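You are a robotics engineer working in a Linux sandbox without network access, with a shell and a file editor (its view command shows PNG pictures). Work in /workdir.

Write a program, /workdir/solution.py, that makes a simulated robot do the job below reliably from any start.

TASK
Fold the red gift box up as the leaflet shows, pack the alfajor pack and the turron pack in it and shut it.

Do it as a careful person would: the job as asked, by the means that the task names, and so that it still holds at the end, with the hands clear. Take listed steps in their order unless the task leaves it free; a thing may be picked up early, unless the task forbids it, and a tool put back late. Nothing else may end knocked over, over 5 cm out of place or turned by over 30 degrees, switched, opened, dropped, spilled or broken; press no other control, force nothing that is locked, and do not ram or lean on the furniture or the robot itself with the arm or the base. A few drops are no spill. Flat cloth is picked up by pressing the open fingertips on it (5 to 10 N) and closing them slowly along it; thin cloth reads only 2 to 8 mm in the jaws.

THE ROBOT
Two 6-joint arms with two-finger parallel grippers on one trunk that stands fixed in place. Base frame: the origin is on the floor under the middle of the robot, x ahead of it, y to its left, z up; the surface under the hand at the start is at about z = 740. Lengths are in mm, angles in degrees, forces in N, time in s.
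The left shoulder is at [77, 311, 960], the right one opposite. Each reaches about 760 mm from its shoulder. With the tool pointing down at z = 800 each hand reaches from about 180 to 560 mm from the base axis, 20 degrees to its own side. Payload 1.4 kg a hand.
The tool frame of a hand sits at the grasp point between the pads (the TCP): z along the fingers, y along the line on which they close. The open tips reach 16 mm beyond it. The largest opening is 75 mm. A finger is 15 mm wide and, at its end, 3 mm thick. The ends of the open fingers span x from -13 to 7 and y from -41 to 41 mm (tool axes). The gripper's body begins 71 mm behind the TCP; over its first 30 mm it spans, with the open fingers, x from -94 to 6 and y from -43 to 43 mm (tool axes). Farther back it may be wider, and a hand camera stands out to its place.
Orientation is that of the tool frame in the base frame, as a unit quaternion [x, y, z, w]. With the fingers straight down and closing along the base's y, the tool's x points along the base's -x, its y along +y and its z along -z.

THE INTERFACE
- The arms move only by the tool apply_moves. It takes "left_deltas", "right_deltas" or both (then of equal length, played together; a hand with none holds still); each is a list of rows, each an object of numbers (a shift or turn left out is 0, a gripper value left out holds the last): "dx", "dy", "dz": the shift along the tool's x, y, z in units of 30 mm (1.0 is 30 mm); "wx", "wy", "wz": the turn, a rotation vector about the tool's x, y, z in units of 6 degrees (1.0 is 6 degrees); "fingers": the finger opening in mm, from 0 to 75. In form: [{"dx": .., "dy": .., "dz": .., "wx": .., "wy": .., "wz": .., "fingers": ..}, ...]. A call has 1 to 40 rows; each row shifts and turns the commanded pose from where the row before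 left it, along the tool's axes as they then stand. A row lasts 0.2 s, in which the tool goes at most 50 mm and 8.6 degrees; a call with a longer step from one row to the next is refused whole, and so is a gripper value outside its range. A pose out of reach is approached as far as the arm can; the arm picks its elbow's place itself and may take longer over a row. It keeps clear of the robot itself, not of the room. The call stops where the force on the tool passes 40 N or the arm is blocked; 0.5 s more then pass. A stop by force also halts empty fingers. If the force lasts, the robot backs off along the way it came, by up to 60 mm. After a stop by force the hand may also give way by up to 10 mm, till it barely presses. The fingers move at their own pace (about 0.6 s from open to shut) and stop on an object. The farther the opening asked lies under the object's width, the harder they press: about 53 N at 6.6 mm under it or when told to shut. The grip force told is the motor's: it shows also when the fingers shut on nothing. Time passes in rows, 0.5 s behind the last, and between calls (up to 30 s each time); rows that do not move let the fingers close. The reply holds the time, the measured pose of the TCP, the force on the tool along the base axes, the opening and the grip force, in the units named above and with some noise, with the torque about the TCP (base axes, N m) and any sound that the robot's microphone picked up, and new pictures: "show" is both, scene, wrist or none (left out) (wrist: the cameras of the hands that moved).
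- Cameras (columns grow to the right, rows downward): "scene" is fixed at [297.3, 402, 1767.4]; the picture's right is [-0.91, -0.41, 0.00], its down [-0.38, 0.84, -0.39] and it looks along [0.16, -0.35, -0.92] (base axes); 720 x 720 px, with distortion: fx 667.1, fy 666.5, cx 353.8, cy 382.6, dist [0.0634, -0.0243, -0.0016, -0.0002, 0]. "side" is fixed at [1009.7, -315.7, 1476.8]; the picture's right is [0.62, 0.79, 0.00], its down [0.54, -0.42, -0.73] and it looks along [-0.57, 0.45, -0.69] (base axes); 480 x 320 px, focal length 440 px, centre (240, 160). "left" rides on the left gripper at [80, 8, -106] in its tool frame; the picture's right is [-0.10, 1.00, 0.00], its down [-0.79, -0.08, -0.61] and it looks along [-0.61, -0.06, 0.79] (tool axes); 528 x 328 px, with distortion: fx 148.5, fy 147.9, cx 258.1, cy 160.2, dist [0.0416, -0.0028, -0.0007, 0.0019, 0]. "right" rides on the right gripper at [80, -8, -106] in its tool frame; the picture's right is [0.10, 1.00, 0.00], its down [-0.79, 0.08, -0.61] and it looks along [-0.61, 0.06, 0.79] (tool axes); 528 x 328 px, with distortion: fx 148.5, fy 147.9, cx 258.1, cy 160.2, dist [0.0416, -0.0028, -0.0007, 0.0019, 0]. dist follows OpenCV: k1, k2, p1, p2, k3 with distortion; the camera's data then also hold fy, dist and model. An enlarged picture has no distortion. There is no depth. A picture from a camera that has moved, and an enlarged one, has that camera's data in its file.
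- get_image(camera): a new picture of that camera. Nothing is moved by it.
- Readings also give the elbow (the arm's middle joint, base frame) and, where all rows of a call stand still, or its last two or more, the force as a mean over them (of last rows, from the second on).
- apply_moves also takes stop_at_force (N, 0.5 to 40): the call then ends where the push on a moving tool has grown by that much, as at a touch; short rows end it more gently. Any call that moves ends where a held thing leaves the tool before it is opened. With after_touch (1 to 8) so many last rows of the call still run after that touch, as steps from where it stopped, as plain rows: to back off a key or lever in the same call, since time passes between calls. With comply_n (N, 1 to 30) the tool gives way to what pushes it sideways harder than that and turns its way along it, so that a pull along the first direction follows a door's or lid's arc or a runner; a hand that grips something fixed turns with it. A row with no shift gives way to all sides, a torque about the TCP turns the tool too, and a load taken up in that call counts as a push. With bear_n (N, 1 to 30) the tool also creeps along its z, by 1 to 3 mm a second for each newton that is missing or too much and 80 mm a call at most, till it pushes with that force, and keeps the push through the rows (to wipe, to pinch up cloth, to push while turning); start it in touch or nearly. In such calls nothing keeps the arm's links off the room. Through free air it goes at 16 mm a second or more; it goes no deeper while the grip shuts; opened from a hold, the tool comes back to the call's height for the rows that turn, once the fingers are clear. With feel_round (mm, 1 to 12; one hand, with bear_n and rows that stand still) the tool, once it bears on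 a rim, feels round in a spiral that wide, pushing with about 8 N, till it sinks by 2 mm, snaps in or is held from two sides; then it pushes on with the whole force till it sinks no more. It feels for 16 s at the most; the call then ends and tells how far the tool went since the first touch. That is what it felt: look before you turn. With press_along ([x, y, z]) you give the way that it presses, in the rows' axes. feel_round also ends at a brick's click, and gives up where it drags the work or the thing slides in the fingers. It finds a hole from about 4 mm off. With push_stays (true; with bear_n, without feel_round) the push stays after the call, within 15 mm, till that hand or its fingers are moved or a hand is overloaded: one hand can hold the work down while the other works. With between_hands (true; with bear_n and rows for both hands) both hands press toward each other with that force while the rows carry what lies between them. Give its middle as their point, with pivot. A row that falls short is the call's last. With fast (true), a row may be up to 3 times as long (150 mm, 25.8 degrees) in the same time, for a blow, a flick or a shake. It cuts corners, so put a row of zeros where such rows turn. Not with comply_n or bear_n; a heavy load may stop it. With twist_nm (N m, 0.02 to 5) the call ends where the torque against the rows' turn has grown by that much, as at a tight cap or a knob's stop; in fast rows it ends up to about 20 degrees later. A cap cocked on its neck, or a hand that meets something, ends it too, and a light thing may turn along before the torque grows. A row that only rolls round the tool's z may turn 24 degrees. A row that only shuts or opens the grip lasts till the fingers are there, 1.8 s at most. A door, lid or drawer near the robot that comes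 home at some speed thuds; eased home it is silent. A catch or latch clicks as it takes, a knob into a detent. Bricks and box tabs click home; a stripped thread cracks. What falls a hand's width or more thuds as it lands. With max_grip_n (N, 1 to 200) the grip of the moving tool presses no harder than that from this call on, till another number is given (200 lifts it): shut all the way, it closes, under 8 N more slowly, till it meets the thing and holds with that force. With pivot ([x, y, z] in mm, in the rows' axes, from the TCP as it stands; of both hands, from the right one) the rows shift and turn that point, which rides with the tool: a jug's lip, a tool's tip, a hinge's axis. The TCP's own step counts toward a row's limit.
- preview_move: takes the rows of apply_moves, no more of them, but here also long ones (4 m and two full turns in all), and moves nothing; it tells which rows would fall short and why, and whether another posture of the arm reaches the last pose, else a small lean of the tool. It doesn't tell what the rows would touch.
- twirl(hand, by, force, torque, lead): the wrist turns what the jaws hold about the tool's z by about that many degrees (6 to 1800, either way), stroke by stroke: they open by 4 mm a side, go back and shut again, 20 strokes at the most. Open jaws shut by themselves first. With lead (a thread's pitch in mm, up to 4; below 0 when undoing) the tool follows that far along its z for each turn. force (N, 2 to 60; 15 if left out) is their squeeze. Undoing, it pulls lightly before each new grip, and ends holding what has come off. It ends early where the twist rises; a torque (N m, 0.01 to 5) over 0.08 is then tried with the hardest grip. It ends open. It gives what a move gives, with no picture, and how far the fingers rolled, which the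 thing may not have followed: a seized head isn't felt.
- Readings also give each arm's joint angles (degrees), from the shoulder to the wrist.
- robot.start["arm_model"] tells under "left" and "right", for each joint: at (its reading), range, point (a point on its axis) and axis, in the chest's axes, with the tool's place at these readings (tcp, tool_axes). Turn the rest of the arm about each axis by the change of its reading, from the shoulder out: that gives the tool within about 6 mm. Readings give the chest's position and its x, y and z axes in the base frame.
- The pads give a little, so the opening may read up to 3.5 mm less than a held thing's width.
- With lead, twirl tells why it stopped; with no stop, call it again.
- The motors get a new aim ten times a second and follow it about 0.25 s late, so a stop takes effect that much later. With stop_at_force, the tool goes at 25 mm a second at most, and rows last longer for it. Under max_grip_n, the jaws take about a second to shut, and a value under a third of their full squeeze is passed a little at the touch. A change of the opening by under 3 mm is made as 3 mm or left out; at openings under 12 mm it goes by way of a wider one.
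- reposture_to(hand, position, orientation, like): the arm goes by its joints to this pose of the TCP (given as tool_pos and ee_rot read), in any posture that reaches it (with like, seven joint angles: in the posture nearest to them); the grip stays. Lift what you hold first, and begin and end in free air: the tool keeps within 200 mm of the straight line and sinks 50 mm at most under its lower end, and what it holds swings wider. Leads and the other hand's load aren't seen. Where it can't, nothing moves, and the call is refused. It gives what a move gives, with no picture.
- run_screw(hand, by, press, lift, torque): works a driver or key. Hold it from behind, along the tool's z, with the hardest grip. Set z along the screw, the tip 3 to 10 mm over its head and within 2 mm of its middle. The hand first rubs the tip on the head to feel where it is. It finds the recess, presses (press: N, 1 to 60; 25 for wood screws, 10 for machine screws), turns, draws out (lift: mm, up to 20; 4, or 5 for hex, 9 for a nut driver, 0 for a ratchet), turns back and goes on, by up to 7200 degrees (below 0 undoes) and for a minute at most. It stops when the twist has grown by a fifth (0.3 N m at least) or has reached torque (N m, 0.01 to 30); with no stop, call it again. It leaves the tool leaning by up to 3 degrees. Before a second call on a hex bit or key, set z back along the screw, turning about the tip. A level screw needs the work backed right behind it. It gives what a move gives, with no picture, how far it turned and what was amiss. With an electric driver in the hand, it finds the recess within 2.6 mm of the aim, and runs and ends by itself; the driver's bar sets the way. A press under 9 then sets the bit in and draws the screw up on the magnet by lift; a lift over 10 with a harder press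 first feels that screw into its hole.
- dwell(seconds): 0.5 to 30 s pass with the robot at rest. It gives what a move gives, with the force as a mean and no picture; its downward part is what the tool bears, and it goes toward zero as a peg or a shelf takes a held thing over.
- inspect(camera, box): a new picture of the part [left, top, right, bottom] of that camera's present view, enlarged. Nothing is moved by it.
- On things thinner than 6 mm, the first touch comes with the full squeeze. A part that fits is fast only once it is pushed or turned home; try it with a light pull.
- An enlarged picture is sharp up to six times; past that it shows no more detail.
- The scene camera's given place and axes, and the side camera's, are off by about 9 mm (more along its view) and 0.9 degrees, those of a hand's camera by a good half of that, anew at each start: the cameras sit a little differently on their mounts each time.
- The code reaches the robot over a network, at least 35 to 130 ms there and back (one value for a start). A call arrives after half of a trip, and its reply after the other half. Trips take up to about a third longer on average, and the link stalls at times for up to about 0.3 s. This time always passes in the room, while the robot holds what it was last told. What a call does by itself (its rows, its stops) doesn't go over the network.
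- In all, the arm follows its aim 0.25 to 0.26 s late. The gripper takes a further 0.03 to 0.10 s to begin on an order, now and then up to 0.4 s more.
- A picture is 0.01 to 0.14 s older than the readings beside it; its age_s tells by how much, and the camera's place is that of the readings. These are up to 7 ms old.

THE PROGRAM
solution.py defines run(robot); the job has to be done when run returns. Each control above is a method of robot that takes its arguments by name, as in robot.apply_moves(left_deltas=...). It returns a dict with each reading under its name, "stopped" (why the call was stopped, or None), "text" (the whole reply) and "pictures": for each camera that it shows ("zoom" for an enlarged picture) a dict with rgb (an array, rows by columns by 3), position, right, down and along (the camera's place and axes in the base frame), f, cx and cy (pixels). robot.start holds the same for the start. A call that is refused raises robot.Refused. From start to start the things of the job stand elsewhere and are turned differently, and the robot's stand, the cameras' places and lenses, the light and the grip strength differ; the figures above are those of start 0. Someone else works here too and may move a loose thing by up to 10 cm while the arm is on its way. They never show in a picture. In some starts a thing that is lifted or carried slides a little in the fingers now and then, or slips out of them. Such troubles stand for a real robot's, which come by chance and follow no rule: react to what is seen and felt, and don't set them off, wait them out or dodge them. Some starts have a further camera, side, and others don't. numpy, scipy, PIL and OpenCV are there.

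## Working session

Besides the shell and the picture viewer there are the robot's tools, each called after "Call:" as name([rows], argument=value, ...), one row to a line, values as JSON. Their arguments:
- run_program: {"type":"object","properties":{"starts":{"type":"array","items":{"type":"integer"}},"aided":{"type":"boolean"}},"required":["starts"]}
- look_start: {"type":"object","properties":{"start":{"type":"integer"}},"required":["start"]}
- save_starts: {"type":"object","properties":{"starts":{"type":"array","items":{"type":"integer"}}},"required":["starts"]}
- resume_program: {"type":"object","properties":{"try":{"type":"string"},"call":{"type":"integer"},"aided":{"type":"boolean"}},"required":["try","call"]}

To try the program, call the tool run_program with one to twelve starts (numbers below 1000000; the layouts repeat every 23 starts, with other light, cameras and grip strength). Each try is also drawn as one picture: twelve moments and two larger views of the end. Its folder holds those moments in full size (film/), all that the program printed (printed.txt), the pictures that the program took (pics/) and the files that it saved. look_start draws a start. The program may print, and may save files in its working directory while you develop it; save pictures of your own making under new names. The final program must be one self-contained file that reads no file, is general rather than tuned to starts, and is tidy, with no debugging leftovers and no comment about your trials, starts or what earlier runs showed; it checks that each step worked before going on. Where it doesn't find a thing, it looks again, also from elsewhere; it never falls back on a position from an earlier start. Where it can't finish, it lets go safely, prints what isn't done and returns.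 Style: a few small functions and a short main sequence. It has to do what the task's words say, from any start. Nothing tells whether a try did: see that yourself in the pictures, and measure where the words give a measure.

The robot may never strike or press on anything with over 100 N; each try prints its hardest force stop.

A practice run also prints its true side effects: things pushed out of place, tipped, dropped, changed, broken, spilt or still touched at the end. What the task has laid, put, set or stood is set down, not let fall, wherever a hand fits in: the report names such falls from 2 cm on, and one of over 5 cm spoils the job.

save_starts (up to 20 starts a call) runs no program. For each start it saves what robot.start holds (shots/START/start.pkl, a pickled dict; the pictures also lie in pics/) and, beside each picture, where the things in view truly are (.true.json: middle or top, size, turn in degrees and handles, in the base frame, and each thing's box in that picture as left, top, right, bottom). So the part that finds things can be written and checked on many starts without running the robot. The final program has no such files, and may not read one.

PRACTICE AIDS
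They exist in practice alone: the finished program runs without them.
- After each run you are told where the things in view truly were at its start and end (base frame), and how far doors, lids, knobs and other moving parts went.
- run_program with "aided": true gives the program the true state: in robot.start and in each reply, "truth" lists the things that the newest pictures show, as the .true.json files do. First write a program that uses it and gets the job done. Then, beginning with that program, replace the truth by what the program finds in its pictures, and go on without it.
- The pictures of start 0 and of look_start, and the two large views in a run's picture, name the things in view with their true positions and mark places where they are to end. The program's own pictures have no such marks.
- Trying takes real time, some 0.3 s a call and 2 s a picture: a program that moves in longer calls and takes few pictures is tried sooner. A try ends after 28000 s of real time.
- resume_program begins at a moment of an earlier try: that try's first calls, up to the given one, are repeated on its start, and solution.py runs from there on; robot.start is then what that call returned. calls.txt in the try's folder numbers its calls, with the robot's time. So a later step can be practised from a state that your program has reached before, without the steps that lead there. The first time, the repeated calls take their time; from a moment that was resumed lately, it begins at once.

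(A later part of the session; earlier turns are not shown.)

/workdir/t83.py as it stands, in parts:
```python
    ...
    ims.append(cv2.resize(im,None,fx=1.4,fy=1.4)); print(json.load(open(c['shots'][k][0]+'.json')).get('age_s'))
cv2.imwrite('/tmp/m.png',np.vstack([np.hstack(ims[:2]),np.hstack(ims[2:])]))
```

Call:
run_program(starts=[219,220,221,222,223,225,226,227,228,229,230,231], aided=false)

```text
start 219: the program ran to its end; ended at 676 s after 368 calls; force stops 0; side effects: none; picture: runs/079_start219/film.png
truly, at the start (base frame, mm): red gift box middle [461.0, 180.0, 741.0], turned 67.0 degrees; alfajor pack middle [396.0, -216.0, 758.0], turned -85.0 degrees; red gift box inside top [457.0, 181.0, 743.0], turned 67.0 degrees; turron pack middle [486.0, -209.0, 758.0], turned -85.0 degrees; red gift box back wall middle [376.0, 215.0, 741.0], turned to -0.0 degrees (shut 90.0, open 0.0); red gift box left back ear middle [333.0, 107.0, 741.0], turned to 0.0 degrees (shut 90.0, open 0.0); red gift box lid middle [293.0, 250.0, 741.0], turned to -0.0 degrees (shut 90.0, open 0.0); red gift box left lid wing middle [252.0, 152.0, 741.0], turned to 0.0 degrees (shut 90.0, open 0.0); red gift box left outer wall middle [412.0, 64.0, 741.0], turned to -0.0 degrees (shut 90.0, open 0.0); red gift box right back ear middle [423.0, 322.0, 741.0], turned to 0.0 degrees (shut 90.0, open 0.0); red gift box left wall top middle [398.0, 31.0, 741.0], turned to 0.0 degrees (shut 90.0, open 0.0); red gift box right lid wing middle [334.0, 348.0, 741.0], turned to 0.0 degrees (shut 90.0, open 0.0); red gift box tuck flap middle [214.0, 283.0, 741.0], turned to -0.0 degrees (shut 90.0, open 0.0); red gift box left inner wall middle [385.0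, -2.0, 741.0], turned to 0.0 degrees (shut 90.0, open 0.0); red gift box right outer wall middle [510.0, 296.0, 741.0], turned to -0.0 degrees (shut 90.0, open 0.0); red gift box front wall middle [545.0, 145.0, 741.0], turned to 0.0 degrees (shut 90.0, open 0.0)
truly, at the end (base frame, mm): red gift box middle [441.0, 63.0, 741.0], turned -92.0 degrees; alfajor pack middle [445.0, 95.0, 753.0], turned 178.0 degrees; red gift box inside top [445.0, 63.0, 743.0], turned -92.0 degrees; turron pack middle [440.0, 32.0, 753.0], turned 178.0 degrees; sweets board middle [441.0, -213.0, 744.0], turned -85.0 degrees; red gift box left front ear middle [411.0, 154.0, 773.0], turned to 89.5 degrees (shut 90.0, open 0.0); red gift box left wall top middle [444.0, 154.0, 807.0], turned to 81.2 degrees (shut 90.0, open 0.0); red gift box left outer wall middle [444.0, 157.0, 774.0], turned to 89.6 degrees (shut 90.0, open 0.0); red gift box left inner wall middle [444.0, 150.0, 776.0], turned to 98.1 degrees (shut 90.0, open 0.0); red gift box left lid wing middle [444.0, 146.0, 780.0], turned to 89.1 degrees (shut 90.0, open 0.0)
truly, parts that move: red gift box back wall turns from 90 (shut) to 0 (open) degrees: -0 at the start, -0.1 to 139.8 on the way, 91.2 at the end; red gift box left back ear turns from 90 (shut) to 0 (open) degrees: 0 at the start, -10.1 to 132.2 on the way, 89.5 at the end; red gift box lid turns from 90 (shut) to 0 (open) degrees: -0 at the start, -3.1 to 91.1 on the way, 91.1 at the end; red gift box left lid wing turns from 90 (shut) to 0 (open) degrees: 0 at the start, 0 to 111 on the way, 89.1 at the end; red gift box left outer wall turns from 90 (shut) to 0 (open) degrees: -0 at the start, -0 to 90.1 on the way, 89.6 at the end; red gift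 box right back ear turns from 90 (shut) to 0 (open) degrees: 0 at the start, -10.1 to 130.3 on the way, 89.5 at the end; red gift box left wall top turns from 90 (shut) to 0 (open) degrees: 0 at the start, -0.3 to 98.3 on the way, 81.2 at the end; red gift box right lid wing turns from 90 (shut) to 0 (open) degrees: 0 at the start, -1 to 116.1 on the way, 89.1 at the end

start 220: the program ran to its end; ended at 709 s after 409 calls; force stops 0; side effects: none; picture: runs/079_start220/film.png
truly, at the start (base frame, mm): red gift box middle [387.0, 36.0, 741.0], turned -50.0 degrees; alfajor pack middle [360.0, -260.0, 758.0], turned -177.0 degrees; red gift box inside top [390.0, 38.0, 743.0], turned -50.0 degrees; turron pack middle [365.0, -350.0, 758.0], turned -177.0 degrees; red gift box left front ear middle [243.0, 66.0, 741.0], turned to -0.0 degrees (shut 90.0, open 0.0); red gift box front wall middle [318.0, -24.0, 741.0], turned to 0.0 degrees (shut 90.0, open 0.0); sweets board middle [362.0, -305.0, 744.0], turned -177.0 degrees; red gift box left outer wall middle [305.0, 131.0, 741.0], turned to -0.0 degrees (shut 90.0, open 0.0); red gift box left wall top middle [282.0, 159.0, 741.0], turned to 0.0 degrees (shut 90.0, open 0.0); red gift box left inner wall middle [259.0, 186.0, 741.0], turned to 0.0 degrees (shut 90.0, open 0.0); red gift box right front ear middle [394.0, -111.0, 741.0], turned to -0.0 degrees (shut 90.0, open 0.0); red gift box left back ear middle [380.0, 183.0, 741.0], turned to 0.0 degrees (shut 90.0, open 0.0); red gift box back wall middle [457.0, 95.0, 741.0], turned to -0.0 degrees (shut 90.0, open 0.0); red gift box right outer wall middle [469.0, -60.0, 741.0], turned to -0.0 degrees (shut 90.0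, open 0.0); red gift box right wall top middle [492.0, -88.0, 741.0], turned to 0.0 degrees (shut 90.0, open 0.0); red gift box right inner wall middle [515.0, -114.0, 741.0], turned to 0.0 degrees (shut 90.0, open 0.0)
truly, at the end (base frame, mm): red gift box middle [434.0, 73.0, 741.0], turned -84.0 degrees; alfajor pack middle [432.0, 106.0, 753.0], turned -173.0 degrees; red gift box inside top [438.0, 74.0, 743.0], turned -84.0 degrees; turron pack middle [441.0, 43.0, 753.0], turned -174.0 degrees; sweets board middle [362.0, -305.0, 744.0], turned -177.0 degrees; red gift box left wall top middle [425.0, 163.0, 807.0], turned to 81.0 degrees (shut 90.0, open 0.0); red gift box left front ear middle [392.0, 160.0, 773.0], turned to 89.5 degrees (shut 90.0, open 0.0); red gift box left outer wall middle [424.0, 166.0, 774.0], turned to 89.6 degrees (shut 90.0, open 0.0); red gift box left inner wall middle [425.0, 159.0, 776.0], turned to 98.3 degrees (shut 90.0, open 0.0); red gift box left lid wing middle [426.0, 155.0, 780.0], turned to 89.1 degrees (shut 90.0, open 0.0); red gift box left back ear middle [457.0, 166.0, 772.0], turned to 89.5 degrees (shut 90.0, open 0.0)
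truly, parts that move: red gift box left front ear turns from 90 (shut) to 0 (open) degrees: -0 at the start, -10.1 to 135.5 on the way, 89.5 at the end; red gift box front wall turns from 90 (shut) to 0 (open) degrees: 0 at the start, 0 to 139.8 on the way, 89.2 at the end; red gift box left outer wall turns from 90 (shut) to 0 (open) degrees: -0 at the start, -0 to 90.3 on the way, 89.6 at the end; red gift box left wall top turns from 90 (shut) to 0 (open) degrees: 0 at the start, -0.4 to 98.2 on the way, 81 at the end; red gift box left inner wall turns from 90 (shut) to 0 (open) degrees: 0 at the start, -0.1 to 106.3 on the way, 98.3 at the end; red gift box right front ear turns from 90 (shut) to 0 (open) degrees: -0 at the start, -10.1 to 132.3 on the way, 89.5 at the end; red gift box left back ear turns from 90 (shut) to 0 (open) degrees: 0 at the start, -6.4 to 131.4 on the way, 89.5 at the end; red gift box back wall turns from 90 (shut) to 0 (open) degrees: -0 at the start, -0.2 to 138 on the way, 91.2 at the end

start 221: the program ran to its end; ended at 706 s after 414 calls; force stops 0; side effects: none; picture: runs/079_start221/film.png
truly, at the start (base frame, mm): red gift box middle [447.0, 143.0, 741.0], turned -117.0 degrees; alfajor pack middle [441.0, -197.0, 758.0], turned 179.0 degrees; red gift box inside top [450.0, 141.0, 743.0], turned -117.0 degrees; turron pack middle [439.0, -287.0, 758.0], turned 179.0 degrees; red gift box front wall middle [366.0, 185.0, 741.0], turned to 0.0 degrees (shut 90.0, open 0.0); red gift box right front ear middle [313.0, 81.0, 741.0], turned to -0.0 degrees (shut 90.0, open 0.0); red gift box left front ear middle [420.0, 287.0, 741.0], turned to -0.0 degrees (shut 90.0, open 0.0); red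 gift box right outer wall middle [389.0, 31.0, 741.0], turned to -0.0 degrees (shut 90.0, open 0.0); red gift box right wall top middle [372.0, -1.0, 741.0], turned to 0.0 degrees (shut 90.0, open 0.0); red gift box left outer wall middle [505.0, 254.0, 741.0], turned to -0.0 degrees (shut 90.0, open 0.0); red gift box right inner wall middle [356.0, -32.0, 741.0], turned to 0.0 degrees (shut 90.0, open 0.0); red gift box back wall middle [528.0, 100.0, 741.0], turned to -0.0 degrees (shut 90.0, open 0.0); red gift box left wall top middle [521.0, 286.0, 741.0], turned to 0.0 degrees (shut 90.0, open 0.0); red gift box right back ear middle [473.0, -2.0, 741.0], turned to 0.0 degrees (shut 90.0, open 0.0); sweets board middle [440.0, -242.0, 744.0], turned 179.0 degrees; red gift box left back ear middle [580.0, 204.0, 741.0], turned to 0.0 degrees (shut 90.0, open 0.0)
truly, at the end (base frame, mm): red gift box middle [435.0, 67.0, 741.0], turned -87.0 degrees; alfajor pack middle [436.0, 100.0, 753.0], turned -177.0 degrees; red gift box inside top [439.0, 67.0, 743.0], turned -87.0 degrees; turron pack middle [439.0, 37.0, 753.0], turned -178.0 degrees; sweets board middle [440.0, -242.0, 744.0], turned 179.0 degrees; red gift box left wall top middle [430.0, 157.0, 807.0], turned to 80.4 degrees (shut 90.0, open 0.0); red gift box left front ear middle [397.0, 156.0, 773.0], turned to 89.5 degrees (shut 90.0, open 0.0); red gift box left outer wall middle [430.0, 160.0, 774.0], turned to 89.6 degrees (shut 90.0, open 0.0); red gift box left inner wall middle [431.0, 153.0, 776.0], turned to 98.8 degrees (shut 90.0, open 0.0); red gift box left lid wing middle [431.0, 149.0, 780.0], turned to 89.1 degrees (shut 90.0, open 0.0); red gift box left back ear middle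 [462.0, 159.0, 772.0], turned to 89.5 degrees (shut 90.0, open 0.0)
truly, parts that move: red gift box front wall turns from 90 (shut) to 0 (open) degrees: 0 at the start, 0 to 139.8 on the way, 89.2 at the end; red gift box right front ear turns from 90 (shut) to 0 (open) degrees: -0 at the start, -10 to 134.3 on the way, 89.5 at the end; red gift box left front ear turns from 90 (shut) to 0 (open) degrees: -0 at the start, -10 to 136.1 on the way, 89.5 at the end; red gift box right outer wall turns from 90 (shut) to 0 (open) degrees: -0 at the start, -0 to 94.3 on the way, 89.6 at the end; red gift box right wall top turns from 90 (shut) to 0 (open) degrees: 0 at the start, -0.3 to 98.4 on the way, 86.5 at the end; red gift box left outer wall turns from 90 (shut) to 0 (open) degrees: -0 at the start, -0 to 90.4 on the way, 89.6 at the end; red gift box right inner wall turns from 90 (shut) to 0 (open) degrees: 0 at the start, 0 to 112 on the way, 92.9 at the end; red gift box back wall turns from 90 (shut) to 0 (open) degrees: -0 at the start, -0.1 to 138.7 on the way, 91.2 at the end

start 222: the program ran to its end; ended at 701 s after 401 calls; force stops 0; side effects: none; picture: runs/079_start222/film.png
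truly, at the start (base frame, mm): red gift box middle [415.0, 187.0, 741.0], turned -57.0 degrees; alfajor pack middle [351.0, -62.0, 758.0], turned -149.0 degrees; red gift box inside top [418.0, 189.0, 743.0], turned -57.0 degrees; turron pack middle [397.0, -140.0, 758.0], turned -149.0 degrees; sweets board middle [374.0, -101.0, 744.0], turned -149.0 degrees; red gift box right front ear middle [402.0, 41.0, 741.0], turned to -0.0 degrees (shut 90.0, open 0.0); red gift box left front ear middle [276.0, 236.0, 741.0], turned to -0.0 degrees (shut 90.0, open 0.0); red gift box front wall middle [338.0, 138.0, 741.0], turned to 0.0 degrees (shut 90.0, open 0.0); red gift box right wall top middle [502.0, 51.0, 741.0], turned to 0.0 degrees (shut 90.0, open 0.0); red gift box right inner wall middle [521.0, 21.0, 741.0], turned to 0.0 degrees (shut 90.0, open 0.0); red gift box right outer wall middle [483.0, 81.0, 741.0], turned to -0.0 degrees (shut 90.0, open 0.0); red gift box left outer wall middle [347.0, 293.0, 741.0], turned to -0.0 degrees (shut 90.0, open 0.0); red gift box left wall top middle [327.0, 323.0, 741.0], turned to 0.0 degrees (shut 90.0, open 0.0); red gift box left inner wall middle [308.0, 353.0, 741.0], turned to 0.0 degrees (shut 90.0, open 0.0); red gift box left back ear middle [428.0, 334.0, 741.0], turned to 0.0 degrees (shut 90.0, open 0.0); red gift box back wall middle [492.0, 237.0, 741.0], turned to -0.0 degrees (shut 90.0, open 0.0)
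truly, at the end (base frame, mm): red gift box middle [441.0, 132.0, 741.0], turned -83.0 degrees; alfajor pack middle [440.0, 165.0, 753.0], turned -173.0 degrees; red gift box inside top [445.0, 133.0, 743.0], turned -83.0 degrees; turron pack middle [445.0, 103.0, 753.0], turned -173.0 degrees; red gift box left wall top middle [430.0, 222.0, 807.0], turned to 83.0 degrees (shut 90.0, open 0.0); red gift box left front ear middle [397.0, 218.0, 773.0], turned to 89.5 degrees (shut 90.0, open 0.0); red gift box left outer wall middle [430.0, 225.0, 774.0], turned to 89.6 degrees (shut 90.0, open 0.0); red gift box left inner wall middle [431.0, 218.0, 775.0], turned to 96.3 degrees (shut 90.0, open 0.0); red gift box left lid wing middle [432.0, 214.0, 780.0], turned to 89.1 degrees (shut 90.0, open 0.0); red gift box left back ear middle [462.0, 225.0, 772.0], turned to 89.5 degrees (shut 90.0, open 0.0); red gift box front wall middle [382.0, 125.0, 774.0], turned to 89.2 degrees (shut 90.0, open 0.0); red gift box tuck flap middle [385.0, 126.0, 773.0], turned to 88.5 degrees (shut 90.0, open 0.0); red gift box lid middle [441.0, 132.0, 804.0], turned to 91.1 degrees (shut 90.0, open 0.0)
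truly, parts that move: red gift box right front ear turns from 90 (shut) to 0 (open) degrees: -0 at the start, -9.1 to 132.7 on the way, 89.5 at the end; red gift box left front ear turns from 90 (shut) to 0 (open) degrees: -0 at the start, -9.1 to 141.6 on the way, 89.5 at the end; red gift box front wall turns from 90 (shut) to 0 (open) degrees: 0 at the start, 0 to 139.3 on the way, 89.2 at the end; red gift box right wall top turns from 90 (shut) to 0 (open) degrees: 0 at the start, -0.2 to 98.6 on the way, 86.5 at the end; red gift box right inner wall turns from 90 (shut) to 0 (open) degrees: 0 at the start, 0 to 111.4 on the way, 92.8 at the end; red gift box right outer wall turns from 90 (shut) to 0 (open) degrees: -0 at the start, -0 to 94.1 on the way, 89.6 at the end; red gift box left outer wall turns from 90 (shut) to 0 (open) degrees: -0 at the start, -0.1 to 90.4 on the way, 89.6 at the end; red gift box left wall top turns from 90 (shut) to 0 (open) degrees: 0 at the start, -0.2 to 98.4 on the way, 83 at the end

start 223: the program ran to its end; ended at 704 s after 388 calls; force stops 0; side effects: none; picture: runs/079_start223/film.png
truly, at the start (base frame, mm): red gift box middle [484.0, 112.0, 741.0], turned -61.0 degrees; alfajor pack middle [540.0, -275.0, 758.0], turned 60.0 degrees; red gift box inside top [487.0, 114.0, 743.0], turned -61.0 degrees; turron pack middle [462.0, -230.0, 758.0], turned 60.0 degrees; red gift box left front ear middle [349.0, 171.0, 741.0], turned to -0.0 degrees (shut 90.0, open 0.0); red gift box left outer wall middle [423.0, 223.0, 741.0], turned to -0.0 degrees (shut 90.0, open 0.0); red gift box left wall top middle [406.0, 254.0, 741.0], turned to 0.0 degrees (shut 90.0, open 0.0);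 red gift box front wall middle [404.0, 69.0, 741.0], turned to 0.0 degrees (shut 90.0, open 0.0); red gift box left inner wall middle [389.0, 285.0, 741.0], turned to 0.0 degrees (shut 90.0, open 0.0); red gift box left back ear middle [507.0, 258.0, 741.0], turned to 0.0 degrees (shut 90.0, open 0.0); red gift box back wall middle [564.0, 156.0, 741.0], turned to -0.0 degrees (shut 90.0, open 0.0); red gift box right front ear middle [460.0, -33.0, 741.0], turned to -0.0 degrees (shut 90.0, open 0.0); red gift box right outer wall middle [544.0, 2.0, 741.0], turned to -0.0 degrees (shut 90.0, open 0.0); red gift box left lid wing middle [592.0, 293.0, 741.0], turned to 0.0 degrees (shut 90.0, open 0.0); red gift box right wall top middle [561.0, -30.0, 741.0], turned to 0.0 degrees (shut 90.0, open 0.0); red gift box right back ear middle [618.0, 54.0, 741.0], turned to 0.0 degrees (shut 90.0, open 0.0)
truly, at the end (base frame, mm): red gift box middle [434.0, 65.0, 741.0], turned -88.0 degrees; alfajor pack middle [437.0, 96.0, 753.0], turned 2.0 degrees; red gift box inside top [438.0, 65.0, 743.0], turned -88.0 degrees; turron pack middle [438.0, 34.0, 753.0], turned 2.0 degrees; red gift box left wall top middle [432.0, 155.0, 807.0], turned to 80.7 degrees (shut 90.0, open 0.0); red gift box left front ear middle [398.0, 154.0, 773.0], turned to 89.5 degrees (shut 90.0, open 0.0); red gift box left outer wall middle [431.0, 159.0, 774.0], turned to 89.6 degrees (shut 90.0, open 0.0); sweets board middle [501.0, -252.0, 744.0], turned 60.0 degrees; red gift box left inner wall middle [432.0, 152.0, 776.0], turned to 98.6 degrees (shut 90.0, open 0.0); red gift box left lid wing middle [432.0, 148.0, 780.0], turned to 89.1 degrees (shut 90.0, open 0.0); red gift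 box left back ear middle [464.0, 156.0, 772.0], turned to 89.5 degrees (shut 90.0, open 0.0)
truly, parts that move: red gift box left front ear turns from 90 (shut) to 0 (open) degrees: -0 at the start, -9.4 to 136.9 on the way, 89.5 at the end; red gift box left outer wall turns from 90 (shut) to 0 (open) degrees: -0 at the start, -0 to 90.4 on the way, 89.6 at the end; red gift box left wall top turns from 90 (shut) to 0 (open) degrees: 0 at the start, -0.1 to 98.3 on the way, 80.7 at the end; red gift box front wall turns from 90 (shut) to 0 (open) degrees: 0 at the start, 0 to 139.4 on the way, 89.2 at the end; red gift box left inner wall turns from 90 (shut) to 0 (open) degrees: 0 at the start, -0.1 to 105.5 on the way, 98.6 at the end; red gift box left back ear turns from 90 (shut) to 0 (open) degrees: 0 at the start, -6.1 to 133.7 on the way, 89.5 at the end; red gift box back wall turns from 90 (shut) to 0 (open) degrees: -0 at the start, -0.3 to 137.8 on the way, 91.2 at the end; red gift box right front ear turns from 90 (shut) to 0 (open) degrees: -0 at the start, -9.4 to 131.9 on the way, 89.5 at the end

start 225: the program ran to its end; ended at 741 s after 420 calls; force stops 0; side effects: none; picture: runs/079_start225/film.png
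truly, at the start (base frame, mm): red gift box middle [455.0, 107.0, 741.0], turned -83.0 degrees; alfajor pack middle [542.0, -236.0, 758.0], turned 83.0 degrees; red gift box inside top [459.0, 107.0, 743.0], turned -83.0 degrees; turron pack middle [453.0, -224.0, 758.0], turned 83.0 degrees; red gift box front wall middle [364.0, 95.0, 741.0], turned to 0.0 degrees (shut 90.0, open 0.0); red gift box left front ear middle [351.0, 211.0, 741.0], turned to -0.0 degrees (shut 90.0, open 0.0); red gift box right front ear middle [380.0, -20.0, 741.0], turned to -0.0 degrees (shut 90.0, open 0.0); red gift box left outer wall middle [439.0, 232.0, 741.0], turned to -0.0 degrees (shut 90.0, open 0.0); red gift box right outer wall middle [470.0, -18.0, 741.0], turned to -0.0 degrees (shut 90.0, open 0.0); red gift box left wall top middle [434.0, 267.0, 741.0], turned to 0.0 degrees (shut 90.0, open 0.0); red gift box right wall top middle [475.0, -54.0, 741.0], turned to 0.0 degrees (shut 90.0, open 0.0); red gift box back wall middle [546.0, 118.0, 741.0], turned to -0.0 degrees (shut 90.0, open 0.0); red gift box left inner wall middle [430.0, 302.0, 741.0], turned to 0.0 degrees (shut 90.0, open 0.0); red gift box right inner wall middle [479.0, -89.0, 741.0], turned to 0.0 degrees (shut 90.0, open 0.0); red gift box left back ear middle [530.0, 233.0, 741.0], turned to 0.0 degrees (shut 90.0, open 0.0); red gift box right back ear middle [559.0, 3.0, 741.0], turned to 0.0 degrees (shut 90.0, open 0.0)
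truly, at the end (base frame, mm): red gift box middle [427.0, 70.0, 741.0], turned -85.0 degrees; alfajor pack middle [427.0, 100.0, 753.0], turned 6.0 degrees; red gift box inside top [431.0, 70.0, 743.0], turned -85.0 degrees; turron pack middle [432.0, 37.0, 753.0], turned 6.0 degrees; red gift box left wall top middle [419.0, 160.0, 807.0], turned to 80.9 degrees (shut 90.0, open 0.0); red gift box left front ear middle [386.0, 157.0, 773.0], turned to 89.5 degrees (shut 90.0, open 0.0); red gift box left outer wall middle [419.0, 163.0, 774.0], turned to 89.6 degrees (shut 90.0, open 0.0); red gift box left inner wall middle [419.0, 156.0, 776.0], turned to 98.4 degrees (shut 90.0, open 0.0); red gift box left lid wing middle [420.0, 152.0, 780.0], turned to 89.1 degrees (shut 90.0, open 0.0); sweets board middle [498.0, -230.0, 744.0], turned 83.0 degrees; red gift box left back ear middle [451.0, 163.0, 772.0], turned to 89.5 degrees (shut 90.0, open 0.0)
truly, parts that move: red gift box front wall turns from 90 (shut) to 0 (open) degrees: 0 at the start, 0 to 140 on the way, 89.2 at the end; red gift box left front ear turns from 90 (shut) to 0 (open) degrees: -0 at the start, -10.6 to 136.5 on the way, 89.5 at the end; red gift box right front ear turns from 90 (shut) to 0 (open) degrees: -0 at the start, -10.6 to 133.3 on the way, 89.5 at the end; red gift box left outer wall turns from 90 (shut) to 0 (open) degrees: -0 at the start, -0.1 to 90.3 on the way, 89.6 at the end; red gift box right outer wall turns from 90 (shut) to 0 (open) degrees: -0 at the start, -0 to 94.2 on the way, 89.7 at the end; red gift box left wall top turns from 90 (shut) to 0 (open) degrees: 0 at the start, -0.2 to 98.2 on the way, 80.9 at the end; red gift box right wall top turns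 from 90 (shut) to 0 (open) degrees: 0 at the start, -0.3 to 98.6 on the way, 80.1 at the end; red gift box back wall turns from 90 (shut) to 0 (open) degrees: -0 at the start, -0 to 140.1 on the way, 91.2 at the end

start 226: the program ran to its end; ended at 740 s after 410 calls; force stops 0; side effects: none; picture: runs/079_start226/film.png
truly, at the start (base frame, mm): red gift box middle [421.0, 186.0, 741.0], turned -58.0 degrees; alfajor pack middle [445.0, -225.0, 758.0], turned 129.0 degrees; red gift box inside top [425.0, 188.0, 743.0], turned -58.0 degrees; turron pack middle [375.0, -282.0, 758.0], turned 129.0 degrees; red gift box front wall middle [344.0, 138.0, 741.0], turned to 0.0 degrees (shut 90.0, open 0.0); red gift box left front ear middle [283.0, 237.0, 741.0], turned to -0.0 degrees (shut 90.0, open 0.0); red gift box right front ear middle [407.0, 40.0, 741.0], turned to -0.0 degrees (shut 90.0, open 0.0); red gift box left outer wall middle [355.0, 293.0, 741.0], turned to -0.0 degrees (shut 90.0, open 0.0); red gift box right outer wall middle [488.0, 79.0, 741.0], turned to -0.0 degrees (shut 90.0, open 0.0); red gift box left wall top middle [335.0, 323.0, 741.0], turned to 0.0 degrees (shut 90.0, open 0.0); red gift box right wall top middle [507.0, 49.0, 741.0], turned to 0.0 degrees (shut 90.0, open 0.0); red gift box back wall middle [499.0, 235.0, 741.0], turned to -0.0 degrees (shut 90.0, open 0.0); red gift box left inner wall middle [317.0, 353.0, 741.0], turned to 0.0 degrees (shut 90.0, open 0.0); red gift box left back ear middle [436.0, 332.0, 741.0], turned to 0.0 degrees (shut 90.0, open 0.0); red gift box right inner wall middle [526.0, 19.0, 741.0], turned to 0.0 degrees (shut 90.0, open 0.0); red gift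 box right back ear middle [559.0, 135.0, 741.0], turned to 0.0 degrees (shut 90.0, open 0.0)
truly, at the end (base frame, mm): red gift box middle [435.0, 67.0, 741.0], turned -86.0 degrees; alfajor pack middle [435.0, 98.0, 753.0], turned -176.0 degrees; turron pack middle [440.0, 34.0, 753.0], turned -177.0 degrees; sweets board middle [410.0, -254.0, 744.0], turned 129.0 degrees; red gift box left wall top middle [428.0, 157.0, 807.0], turned to 80.7 degrees (shut 90.0, open 0.0); red gift box left front ear middle [395.0, 155.0, 773.0], turned to 89.5 degrees (shut 90.0, open 0.0); red gift box left outer wall middle [428.0, 161.0, 774.0], turned to 89.6 degrees (shut 90.0, open 0.0); red gift box left inner wall middle [429.0, 154.0, 776.0], turned to 98.6 degrees (shut 90.0, open 0.0); red gift box left lid wing middle [430.0, 150.0, 780.0], turned to 89.1 degrees (shut 90.0, open 0.0); red gift box left back ear middle [460.0, 159.0, 772.0], turned to 89.5 degrees (shut 90.0, open 0.0)
truly, parts that move: red gift box front wall turns from 90 (shut) to 0 (open) degrees: 0 at the start, -0.1 to 139.1 on the way, 89.2 at the end; red gift box left front ear turns from 90 (shut) to 0 (open) degrees: -0 at the start, -8.6 to 137.5 on the way, 89.5 at the end; red gift box right front ear turns from 90 (shut) to 0 (open) degrees: -0 at the start, -8.6 to 132.2 on the way, 89.5 at the end; red gift box left outer wall turns from 90 (shut) to 0 (open) degrees: -0 at the start, -0 to 90.4 on the way, 89.6 at the end; red gift box right outer wall turns from 90 (shut) to 0 (open) degrees: -0 at the start, -0 to 94.5 on the way, 89.6 at the end; red gift box left wall top turns from 90 (shut) to 0 (open) degrees: 0 at the start, -0.3 to 98.3 on the way, 80.7 at the end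; red gift box right wall top turns from 90 (shut) to 0 (open) degrees: 0 at the start, -0.1 to 99 on the way, 80.4 at the end; red gift box back wall turns from 90 (shut) to 0 (open) degrees: -0 at the start, -0.2 to 138 on the way, 91.2 at the end

start 227: the program ran to its end; ended at 698 s after 410 calls; force stops 0; side effects: none; picture: runs/079_start227/film.png
truly, at the start (base frame, mm): red gift box middle [448.0, 135.0, 741.0], turned -121.0 degrees; alfajor pack middle [521.0, -333.0, 758.0], turned -19.0 degrees; red gift box inside top [451.0, 133.0, 743.0], turned -121.0 degrees; turron pack middle [550.0, -247.0, 758.0], turned -19.0 degrees; red gift box left front ear middle [429.0, 281.0, 741.0], turned to -0.0 degrees (shut 90.0, open 0.0); red gift box front wall middle [369.0, 181.0, 741.0], turned to 0.0 degrees (shut 90.0, open 0.0); red gift box left wall top middle [530.0, 274.0, 741.0], turned to 0.0 degrees (shut 90.0, open 0.0); red gift box left inner wall middle [548.0, 304.0, 741.0], turned to 0.0 degrees (shut 90.0, open 0.0); red gift box left outer wall middle [512.0, 243.0, 741.0], turned to -0.0 degrees (shut 90.0, open 0.0); sweets board middle [535.0, -290.0, 744.0], turned -19.0 degrees; red gift box right front ear middle [311.0, 80.0, 741.0], turned to -0.0 degrees (shut 90.0, open 0.0)
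truly, at the end (base frame, mm): red gift box middle [431.0, 63.0, 741.0], turned -85.0 degrees; alfajor pack middle [430.0, 92.0, 753.0], turned 5.0 degrees; red gift box inside top [435.0, 63.0, 743.0], turned -85.0 degrees; turron pack middle [438.0, 30.0, 753.0], turned 6.0 degrees; red gift box left wall top middle [423.0, 153.0, 807.0], turned to 82.2 degrees (shut 90.0, open 0.0); red gift box left front ear middle [390.0, 149.0, 773.0], turned to 89.5 degrees (shut 90.0, open 0.0); red gift box left outer wall middle [423.0, 156.0, 774.0], turned to 89.6 degrees (shut 90.0, open 0.0); sweets board middle [536.0, -289.0, 744.0], turned -18.0 degrees; red gift box left inner wall middle [423.0, 149.0, 775.0], turned to 97.1 degrees (shut 90.0, open 0.0); red gift box left lid wing middle [424.0, 145.0, 780.0], turned to 89.1 degrees (shut 90.0, open 0.0); red gift box left back ear middle [455.0, 156.0, 772.0], turned to 89.5 degrees (shut 90.0, open 0.0)
truly, parts that move: red gift box left front ear turns from 90 (shut) to 0 (open) degrees: -0 at the start, -9.6 to 136.2 on the way, 89.5 at the end; red gift box front wall turns from 90 (shut) to 0 (open) degrees: 0 at the start, 0 to 139.5 on the way, 89.2 at the end; red gift box left wall top turns from 90 (shut) to 0 (open) degrees: 0 at the start, -0.5 to 98.2 on the way, 82.2 at the end; red gift box left inner wall turns from 90 (shut) to 0 (open) degrees: 0 at the start, -0.1 to 107.8 on the way, 97.1 at the end; red gift box left outer wall turns from 90 (shut) to 0 (open) degrees: -0 at the start, -0 to 90.3 on the way, 89.6 at the end; red gift box right front ear turns from 90 (shut) to 0 (open) degrees: -0 at the start, -9.6 to 133.4 on the way, 89.5 at the end; red gift box back wall turns from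 90 (shut) to 0 (open) degrees: -0 at the start, -0.1 to 139.3 on the way, 91.2 at the end; red gift box right outer wall turns from 90 (shut) to 0 (open) degrees: -0 at the start, -0 to 94.2 on the way, 89.6 at the end

start 228: the program ran to its end; ended at 683 s after 382 calls; force stops 0; side effects: none; picture: runs/079_start228/film.png
truly, at the start (base frame, mm): red gift box middle [572.0, 226.0, 741.0], turned 65.0 degrees; alfajor pack middle [553.0, -145.0, 758.0], turned 85.0 degrees; red gift box inside top [568.0, 227.0, 743.0], turned 65.0 degrees; turron pack middle [464.0, -137.0, 758.0], turned 85.0 degrees; red gift box tuck flap middle [329.0, 338.0, 741.0], turned to -0.0 degrees (shut 90.0, open 0.0); red gift box right lid wing middle [451.0, 398.0, 741.0], turned to 0.0 degrees (shut 90.0, open 0.0); red gift box lid middle [407.0, 302.0, 741.0], turned to -0.0 degrees (shut 90.0, open 0.0); red gift box right back ear middle [538.0, 369.0, 741.0], turned to 0.0 degrees (shut 90.0, open 0.0); red gift box back wall middle [488.0, 264.0, 741.0], turned to -0.0 degrees (shut 90.0, open 0.0); red gift box left lid wing middle [362.0, 206.0, 741.0], turned to 0.0 degrees (shut 90.0, open 0.0); red gift box right inner wall middle [654.0, 405.0, 741.0], turned to 0.0 degrees (shut 90.0, open 0.0); red gift box right wall top middle [639.0, 373.0, 741.0], turned to 0.0 degrees (shut 90.0, open 0.0); red gift box right outer wall middle [624.0, 340.0, 741.0], turned to -0.0 degrees (shut 90.0, open 0.0)
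truly, at the end (base frame, mm): red gift box middle [434.0, 68.0, 741.0], turned -87.0 degrees; alfajor pack middle [436.0, 99.0, 753.0], turned 4.0 degrees; red gift box inside top [438.0, 68.0, 743.0], turned -87.0 degrees; turron pack middle [439.0, 36.0, 753.0], turned 3.0 degrees; red gift box left wall top middle [429.0, 158.0, 807.0], turned to 80.8 degrees (shut 90.0, open 0.0); red gift box left front ear middle [396.0, 157.0, 773.0], turned to 89.5 degrees (shut 90.0, open 0.0); red gift box left outer wall middle [429.0, 162.0, 774.0], turned to 89.6 degrees (shut 90.0, open 0.0); red gift box left inner wall middle [429.0, 155.0, 776.0], turned to 98.5 degrees (shut 90.0, open 0.0); red gift box left lid wing middle [430.0, 151.0, 780.0], turned to 89.1 degrees (shut 90.0, open 0.0); red gift box left back ear middle [461.0, 160.0, 772.0], turned to 89.5 degrees (shut 90.0, open 0.0)
truly, parts that move: red gift box tuck flap turns from 90 (shut) to 0 (open) degrees: -0 at the start, -12.2 to 119.9 on the way, 88.4 at the end; red gift box right lid wing turns from 90 (shut) to 0 (open) degrees: 0 at the start, -1.1 to 114.9 on the way, 89.1 at the end; red gift box lid turns from 90 (shut) to 0 (open) degrees: -0 at the start, -3.1 to 91.2 on the way, 91.2 at the end; red gift box right back ear turns from 90 (shut) to 0 (open) degrees: 0 at the start, -6.7 to 135.2 on the way, 89.5 at the end; red gift box back wall turns from 90 (shut) to 0 (open) degrees: -0 at the start, -0.1 to 138.1 on the way, 91.1 at the end; red gift box left lid wing turns from 90 (shut) to 0 (open) degrees: 0 at the start, 0 to 121 on the way, 89.1 at the end; red gift box right inner wall turns from 90 (shut) to 0 (open) degrees: 0 at the start, 0 to 112.2 on the way, 91.6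 at the end; red gift box right wall top turns from 90 (shut) to 0 (open) degrees: 0 at the start, -0.2 to 98.5 on the way, 87.7 at the end

start 229: the program ran to its end; ended at 662 s after 365 calls; force stops 0; side effects: none; picture: runs/079_start229/film.png
truly, at the start (base frame, mm): red gift box middle [393.0, 79.0, 741.0], turned -51.0 degrees; alfajor pack middle [373.0, -326.0, 758.0], turned -20.0 degrees; red gift box inside top [396.0, 82.0, 743.0], turned -51.0 degrees; turron pack middle [403.0, -242.0, 758.0], turned -20.0 degrees; red gift box front wall middle [323.0, 21.0, 741.0], turned to 0.0 degrees (shut 90.0, open 0.0); red gift box left front ear middle [250.0, 112.0, 741.0], turned to -0.0 degrees (shut 90.0, open 0.0); red gift box left outer wall middle [314.0, 177.0, 741.0], turned to -0.0 degrees (shut 90.0, open 0.0); red gift box left wall top middle [291.0, 204.0, 741.0], turned to 0.0 degrees (shut 90.0, open 0.0); red gift box back wall middle [464.0, 137.0, 741.0], turned to -0.0 degrees (shut 90.0, open 0.0); red gift box left back ear middle [390.0, 226.0, 741.0], turned to 0.0 degrees (shut 90.0, open 0.0); red gift box right front ear middle [397.0, -68.0, 741.0], turned to -0.0 degrees (shut 90.0, open 0.0); red gift box left inner wall middle [269.0, 232.0, 741.0], turned to 0.0 degrees (shut 90.0, open 0.0); red gift box right outer wall middle [473.0, -18.0, 741.0], turned to -0.0 degrees (shut 90.0, open 0.0); red gift box right wall top middle [496.0, -46.0, 741.0], turned to 0.0 degrees (shut 90.0, open 0.0); red gift box right back ear middle [537.0, 46.0, 741.0], turned to 0.0 degrees (shut 90.0, open 0.0); red gift box lid middle [534.0, 194.0, 741.0], turned to -0.0 degrees (shut 90.0, open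 0.0)
truly, at the end (base frame, mm): red gift box middle [422.0, 71.0, 741.0], turned -85.0 degrees; alfajor pack middle [421.0, 102.0, 753.0], turned 4.0 degrees; red gift box inside top [426.0, 71.0, 743.0], turned -85.0 degrees; turron pack middle [426.0, 38.0, 753.0], turned 5.0 degrees; sweets board middle [389.0, -284.0, 744.0], turned -20.0 degrees; red gift box left wall top middle [415.0, 161.0, 807.0], turned to 80.5 degrees (shut 90.0, open 0.0); red gift box left front ear middle [382.0, 158.0, 773.0], turned to 89.5 degrees (shut 90.0, open 0.0); red gift box left outer wall middle [414.0, 164.0, 774.0], turned to 89.6 degrees (shut 90.0, open 0.0); red gift box left inner wall middle [415.0, 157.0, 776.0], turned to 98.8 degrees (shut 90.0, open 0.0); red gift box left lid wing middle [416.0, 153.0, 780.0], turned to 89.1 degrees (shut 90.0, open 0.0); red gift box left back ear middle [446.0, 163.0, 772.0], turned to 89.5 degrees (shut 90.0, open 0.0)
truly, parts that move: red gift box front wall turns from 90 (shut) to 0 (open) degrees: 0 at the start, 0 to 140.9 on the way, 89.2 at the end; red gift box left front ear turns from 90 (shut) to 0 (open) degrees: -0 at the start, -12.4 to 137.2 on the way, 89.5 at the end; red gift box left outer wall turns from 90 (shut) to 0 (open) degrees: -0 at the start, -0 to 90.3 on the way, 89.6 at the end; red gift box left wall top turns from 90 (shut) to 0 (open) degrees: 0 at the start, -0.2 to 98.3 on the way, 80.5 at the end; red gift box back wall turns from 90 (shut) to 0 (open) degrees: -0 at the start, -0.1 to 138.9 on the way, 91.2 at the end; red gift box left back ear turns from 90 (shut) to 0 (open) degrees: 0 at the start, -8.3 to 135.4 on the way, 89.5 at the end; red gift box right front ear turns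 from 90 (shut) to 0 (open) degrees: -0 at the start, -12.4 to 133.1 on the way, 89.5 at the end; red gift box left inner wall turns from 90 (shut) to 0 (open) degrees: 0 at the start, -0.1 to 108.8 on the way, 98.8 at the end

start 230: the program ran to its end; ended at 616 s after 335 calls; force stops 0; side effects: none; picture: runs/079_start230/film.png
truly, at the start (base frame, mm): red gift box middle [480.0, 84.0, 741.0], turned 8.0 degrees; alfajor pack middle [490.0, -194.0, 758.0], turned 90.0 degrees; red gift box inside top [479.0, 88.0, 743.0], turned 8.0 degrees; turron pack middle [400.0, -194.0, 758.0], turned 90.0 degrees; red gift box tuck flap middle [443.0, 349.0, 741.0], turned to -0.0 degrees (shut 90.0, open 0.0); red gift box left lid wing middle [350.0, 250.0, 741.0], turned to 0.0 degrees (shut 90.0, open 0.0); red gift box lid middle [455.0, 264.0, 741.0], turned to -0.0 degrees (shut 90.0, open 0.0); red gift box right lid wing middle [560.0, 279.0, 741.0], turned to 0.0 degrees (shut 90.0, open 0.0); red gift box left back ear middle [353.0, 158.0, 741.0], turned to 0.0 degrees (shut 90.0, open 0.0); red gift box back wall middle [467.0, 175.0, 741.0], turned to -0.0 degrees (shut 90.0, open 0.0); sweets board middle [445.0, -194.0, 744.0], turned 90.0 degrees
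truly, at the end (base frame, mm): red gift box middle [447.0, 58.0, 741.0], turned -84.0 degrees; alfajor pack middle [447.0, 89.0, 753.0], turned 6.0 degrees; red gift box inside top [451.0, 59.0, 743.0], turned -84.0 degrees; turron pack middle [450.0, 26.0, 753.0], turned 6.0 degrees; red gift box left wall top middle [437.0, 148.0, 807.0], turned to 81.2 degrees (shut 90.0, open 0.0); sweets board middle [444.0, -194.0, 744.0], turned 90.0 degrees; red gift box left front ear middle [404.0, 144.0, 773.0], turned to 89.5 degrees (shut 90.0, open 0.0); red gift box left outer wall middle [437.0, 151.0, 774.0], turned to 89.6 degrees (shut 90.0, open 0.0); red gift box left inner wall middle [438.0, 144.0, 776.0], turned to 98.1 degrees (shut 90.0, open 0.0); red gift box left lid wing middle [439.0, 140.0, 780.0], turned to 89.1 degrees (shut 90.0, open 0.0)
truly, parts that move: red gift box tuck flap turns from 90 (shut) to 0 (open) degrees: -0 at the start, -12.9 to 124.8 on the way, 88.5 at the end; red gift box left lid wing turns from 90 (shut) to 0 (open) degrees: 0 at the start, 0 to 121.7 on the way, 89.1 at the end; red gift box lid turns from 90 (shut) to 0 (open) degrees: -0 at the start, -3.7 to 91.2 on the way, 91.1 at the end; red gift box right lid wing turns from 90 (shut) to 0 (open) degrees: 0 at the start, -1.7 to 111.6 on the way, 89.1 at the end; red gift box left back ear turns from 90 (shut) to 0 (open) degrees: 0 at the start, -7.1 to 133.9 on the way, 89.5 at the end; red gift box back wall turns from 90 (shut) to 0 (open) degrees: -0 at the start, -0.2 to 138.3 on the way, 91.2 at the end; red gift box left outer wall turns from 90 (shut) to 0 (open) degrees: -0 at the start, -0 to 90.3 on the way, 89.6 at the end; red gift box left wall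 top turns from 90 (shut) to 0 (open) degrees: 0 at the start, -0.2 to 98.6 on the way, 81.2 at the end

start 231: the program ran to its end; ended at 736 s after 424 calls; force stops 0; side effects: none; picture: runs/079_start231/film.png
truly, at the start (base frame, mm): red gift box middle [376.0, 114.0, 741.0], turned 145.0 degrees; alfajor pack middle [403.0, -330.0, 758.0], turned 36.0 degrees; red gift box inside top [374.0, 110.0, 743.0], turned 145.0 degrees; turron pack middle [351.0, -257.0, 758.0], turned 36.0 degrees; red gift box back wall middle [324.0, 38.0, 741.0], turned to -0.0 degrees (shut 90.0, open 0.0); sweets board middle [377.0, -294.0, 744.0], turned 36.0 degrees; red gift box right back ear middle [229.0, 106.0, 741.0], turned to 0.0 degrees (shut 90.0, open 0.0); red gift box right outer wall middle [273.0, 186.0, 741.0], turned to -0.0 degrees (shut 90.0, open 0.0); red gift box left lid wing middle [359.0, -96.0, 741.0], turned to 0.0 degrees (shut 90.0, open 0.0); red gift box lid middle [272.0, -35.0, 741.0], turned to -0.0 degrees (shut 90.0, open 0.0); red gift box front wall middle [428.0, 188.0, 741.0], turned to 0.0 degrees (shut 90.0, open 0.0); red gift box right wall top middle [243.0, 206.0, 741.0], turned to 0.0 degrees (shut 90.0, open 0.0); red gift box left back ear middle [420.0, -27.0, 741.0], turned to 0.0 degrees (shut 90.0, open 0.0); red gift box tuck flap middle [223.0, -106.0, 741.0], turned to -0.0 degrees (shut 90.0, open 0.0); red gift box right lid wing middle [185.0, 25.0, 741.0], turned to 0.0 degrees (shut 90.0, open 0.0); red gift box left outer wall middle [479.0, 41.0, 741.0], turned to -0.0 degrees (shut 90.0, open 0.0)
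truly, at the end (base frame, mm): red gift box middle [436.0, 75.0, 741.0], turned -87.0 degrees; alfajor pack middle [437.0, 106.0, 753.0], turned 4.0 degrees; red gift box inside top [440.0, 76.0, 743.0], turned -87.0 degrees; turron pack middle [441.0, 46.0, 753.0], turned 2.0 degrees; sweets board middle [377.0, -294.0, 744.0], turned 36.0 degrees; red gift box left wall top middle [430.0, 165.0, 807.0], turned to 80.2 degrees (shut 90.0, open 0.0); red gift box left front ear middle [397.0, 163.0, 773.0], turned to 89.5 degrees (shut 90.0, open 0.0); red gift box left outer wall middle [430.0, 169.0, 774.0], turned to 89.7 degrees (shut 90.0, open 0.0); red gift box left inner wall middle [431.0, 162.0, 776.0], turned to 99.1 degrees (shut 90.0, open 0.0); red gift box left lid wing middle [432.0, 158.0, 780.0], turned to 89.1 degrees (shut 90.0, open 0.0)
truly, parts that move: red gift box back wall turns from 90 (shut) to 0 (open) degrees: -0 at the start, -0.2 to 138.3 on the way, 91.2 at the end; red gift box right back ear turns from 90 (shut) to 0 (open) degrees: 0 at the start, -7 to 132.2 on the way, 89.5 at the end; red gift box right outer wall turns from 90 (shut) to 0 (open) degrees: -0 at the start, -0 to 94.1 on the way, 89.6 at the end; red gift box left lid wing turns from 90 (shut) to 0 (open) degrees: 0 at the start, 0 to 120 on the way, 89.1 at the end; red gift box lid turns from 90 (shut) to 0 (open) degrees: -0 at the start, -3.6 to 91.1 on the way, 91.1 at the end; red gift box front wall turns from 90 (shut) to 0 (open) degrees: 0 at the start, 0 to 141 on the way, 89.2 at the end; red gift box right wall top turns from 90 (shut) to 0 (open) degrees: 0 at the start, -0.3 to 99.1 on the way, 86 at the end; red gift box left back ear turns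 from 90 (shut) to 0 (open) degrees: 0 at the start, -7 to 134 on the way, 89.5 at the end
```

```bash
cd /workdir && for d in runs/079*; do echo "$d: $(cat $d/printed.txt | head -3)"; done; ls runs/079_start219 runs/079_start219/film; python3 - <<'E'
import cv2,glob,numpy as np
im=cv2.imread('runs/079_start219/film.png'); print(im.shape)
E
```

```text
runs/079_start219: 
runs/079_start220: 
runs/079_start221: 
runs/079_start222: 
runs/079_start223: 
runs/079_start225: 
runs/079_start226: 
runs/079_start227: 
runs/079_start228: 
runs/079_start229: 
runs/079_start230: 
runs/079_start231: 
runs/079_start219:
calls.txt
film
film.png
pics
printed.txt
solution.py

runs/079_start219/film:
00_0s.png
01_57s.png
02_108s.png
03_222s.png
04_312s.png
05_393s.png
06_481s.png
07_524s.png
08_566s.png
09_609s.png
10_644s.png
11_676s.png
(1000, 1280, 3)
```

View /workdir/runs/079_start219/film.png

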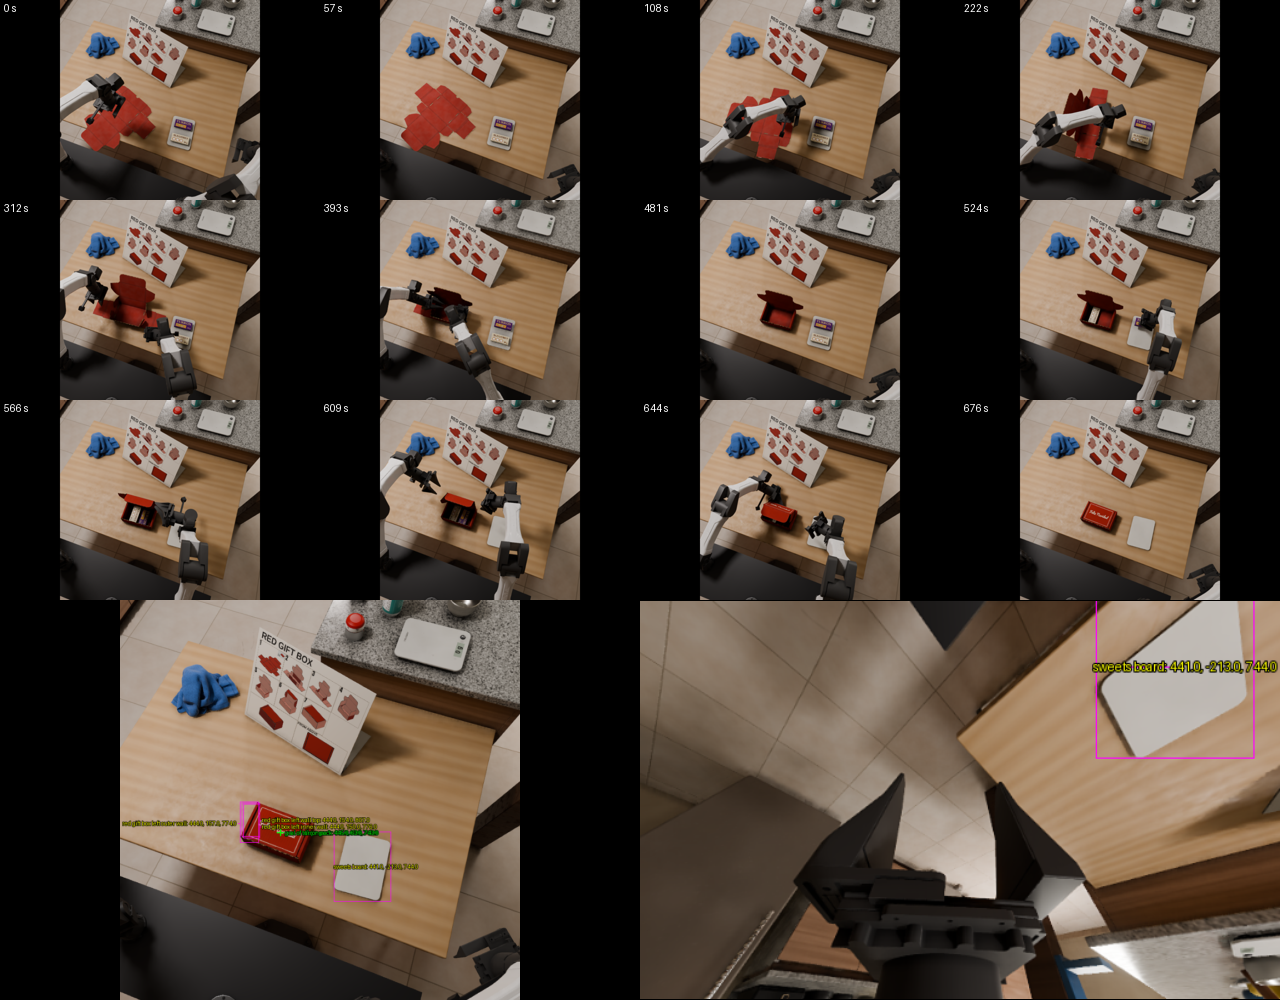

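```bash
cd /workdir && cat > ends.py <<'E'
"""ends.py <run no>: last side look and last scene crop per start -> /tmp/m.png"""
import cv2,glob,json,sys,numpy as np
ims=[]
for d in sorted(glob.glob(f'runs/{sys.argv[1]}_*')):
    r=cv2.imread(sorted(glob.glob(d+'/pics/*_right.png'))[-1]); s=cv2.imread(sorted(glob.glob(d+'/pics/*_scene.png'))[-1])
    r=cv2.resize(cv2.rotate(r[20:160,180:380],cv2.ROTATE_180),(286,200))
    f=s.astype(float); red=((f[...,2]-f[...,1])/(f[...,2]+f[...,1]+20)>0.35).astype(np.float32)
    k=cv2.blur(red,(51,51)); y,x=np.unravel_index(k.argmax(),k.shape)
    s=cv2.resize(cv2.copyMakeBorder(s,100,100,100,100,0)[y:y+200,x:x+200],(200,200))
    im=np.hstack([r,s]); cv2.putText(im,d[-3:],(4,16),0,0.6,(255,255,0),2); ims.append(im)
ims+=[ims[0]*0]*(-len(ims)%3)
cv2.imwrite('/tmp/m.png',np.vstack([np.hstack(ims[i:i+3]) for i in range(0,len(ims),3)]))
E
python3 ends.py 079
```

```text
(no output)
```

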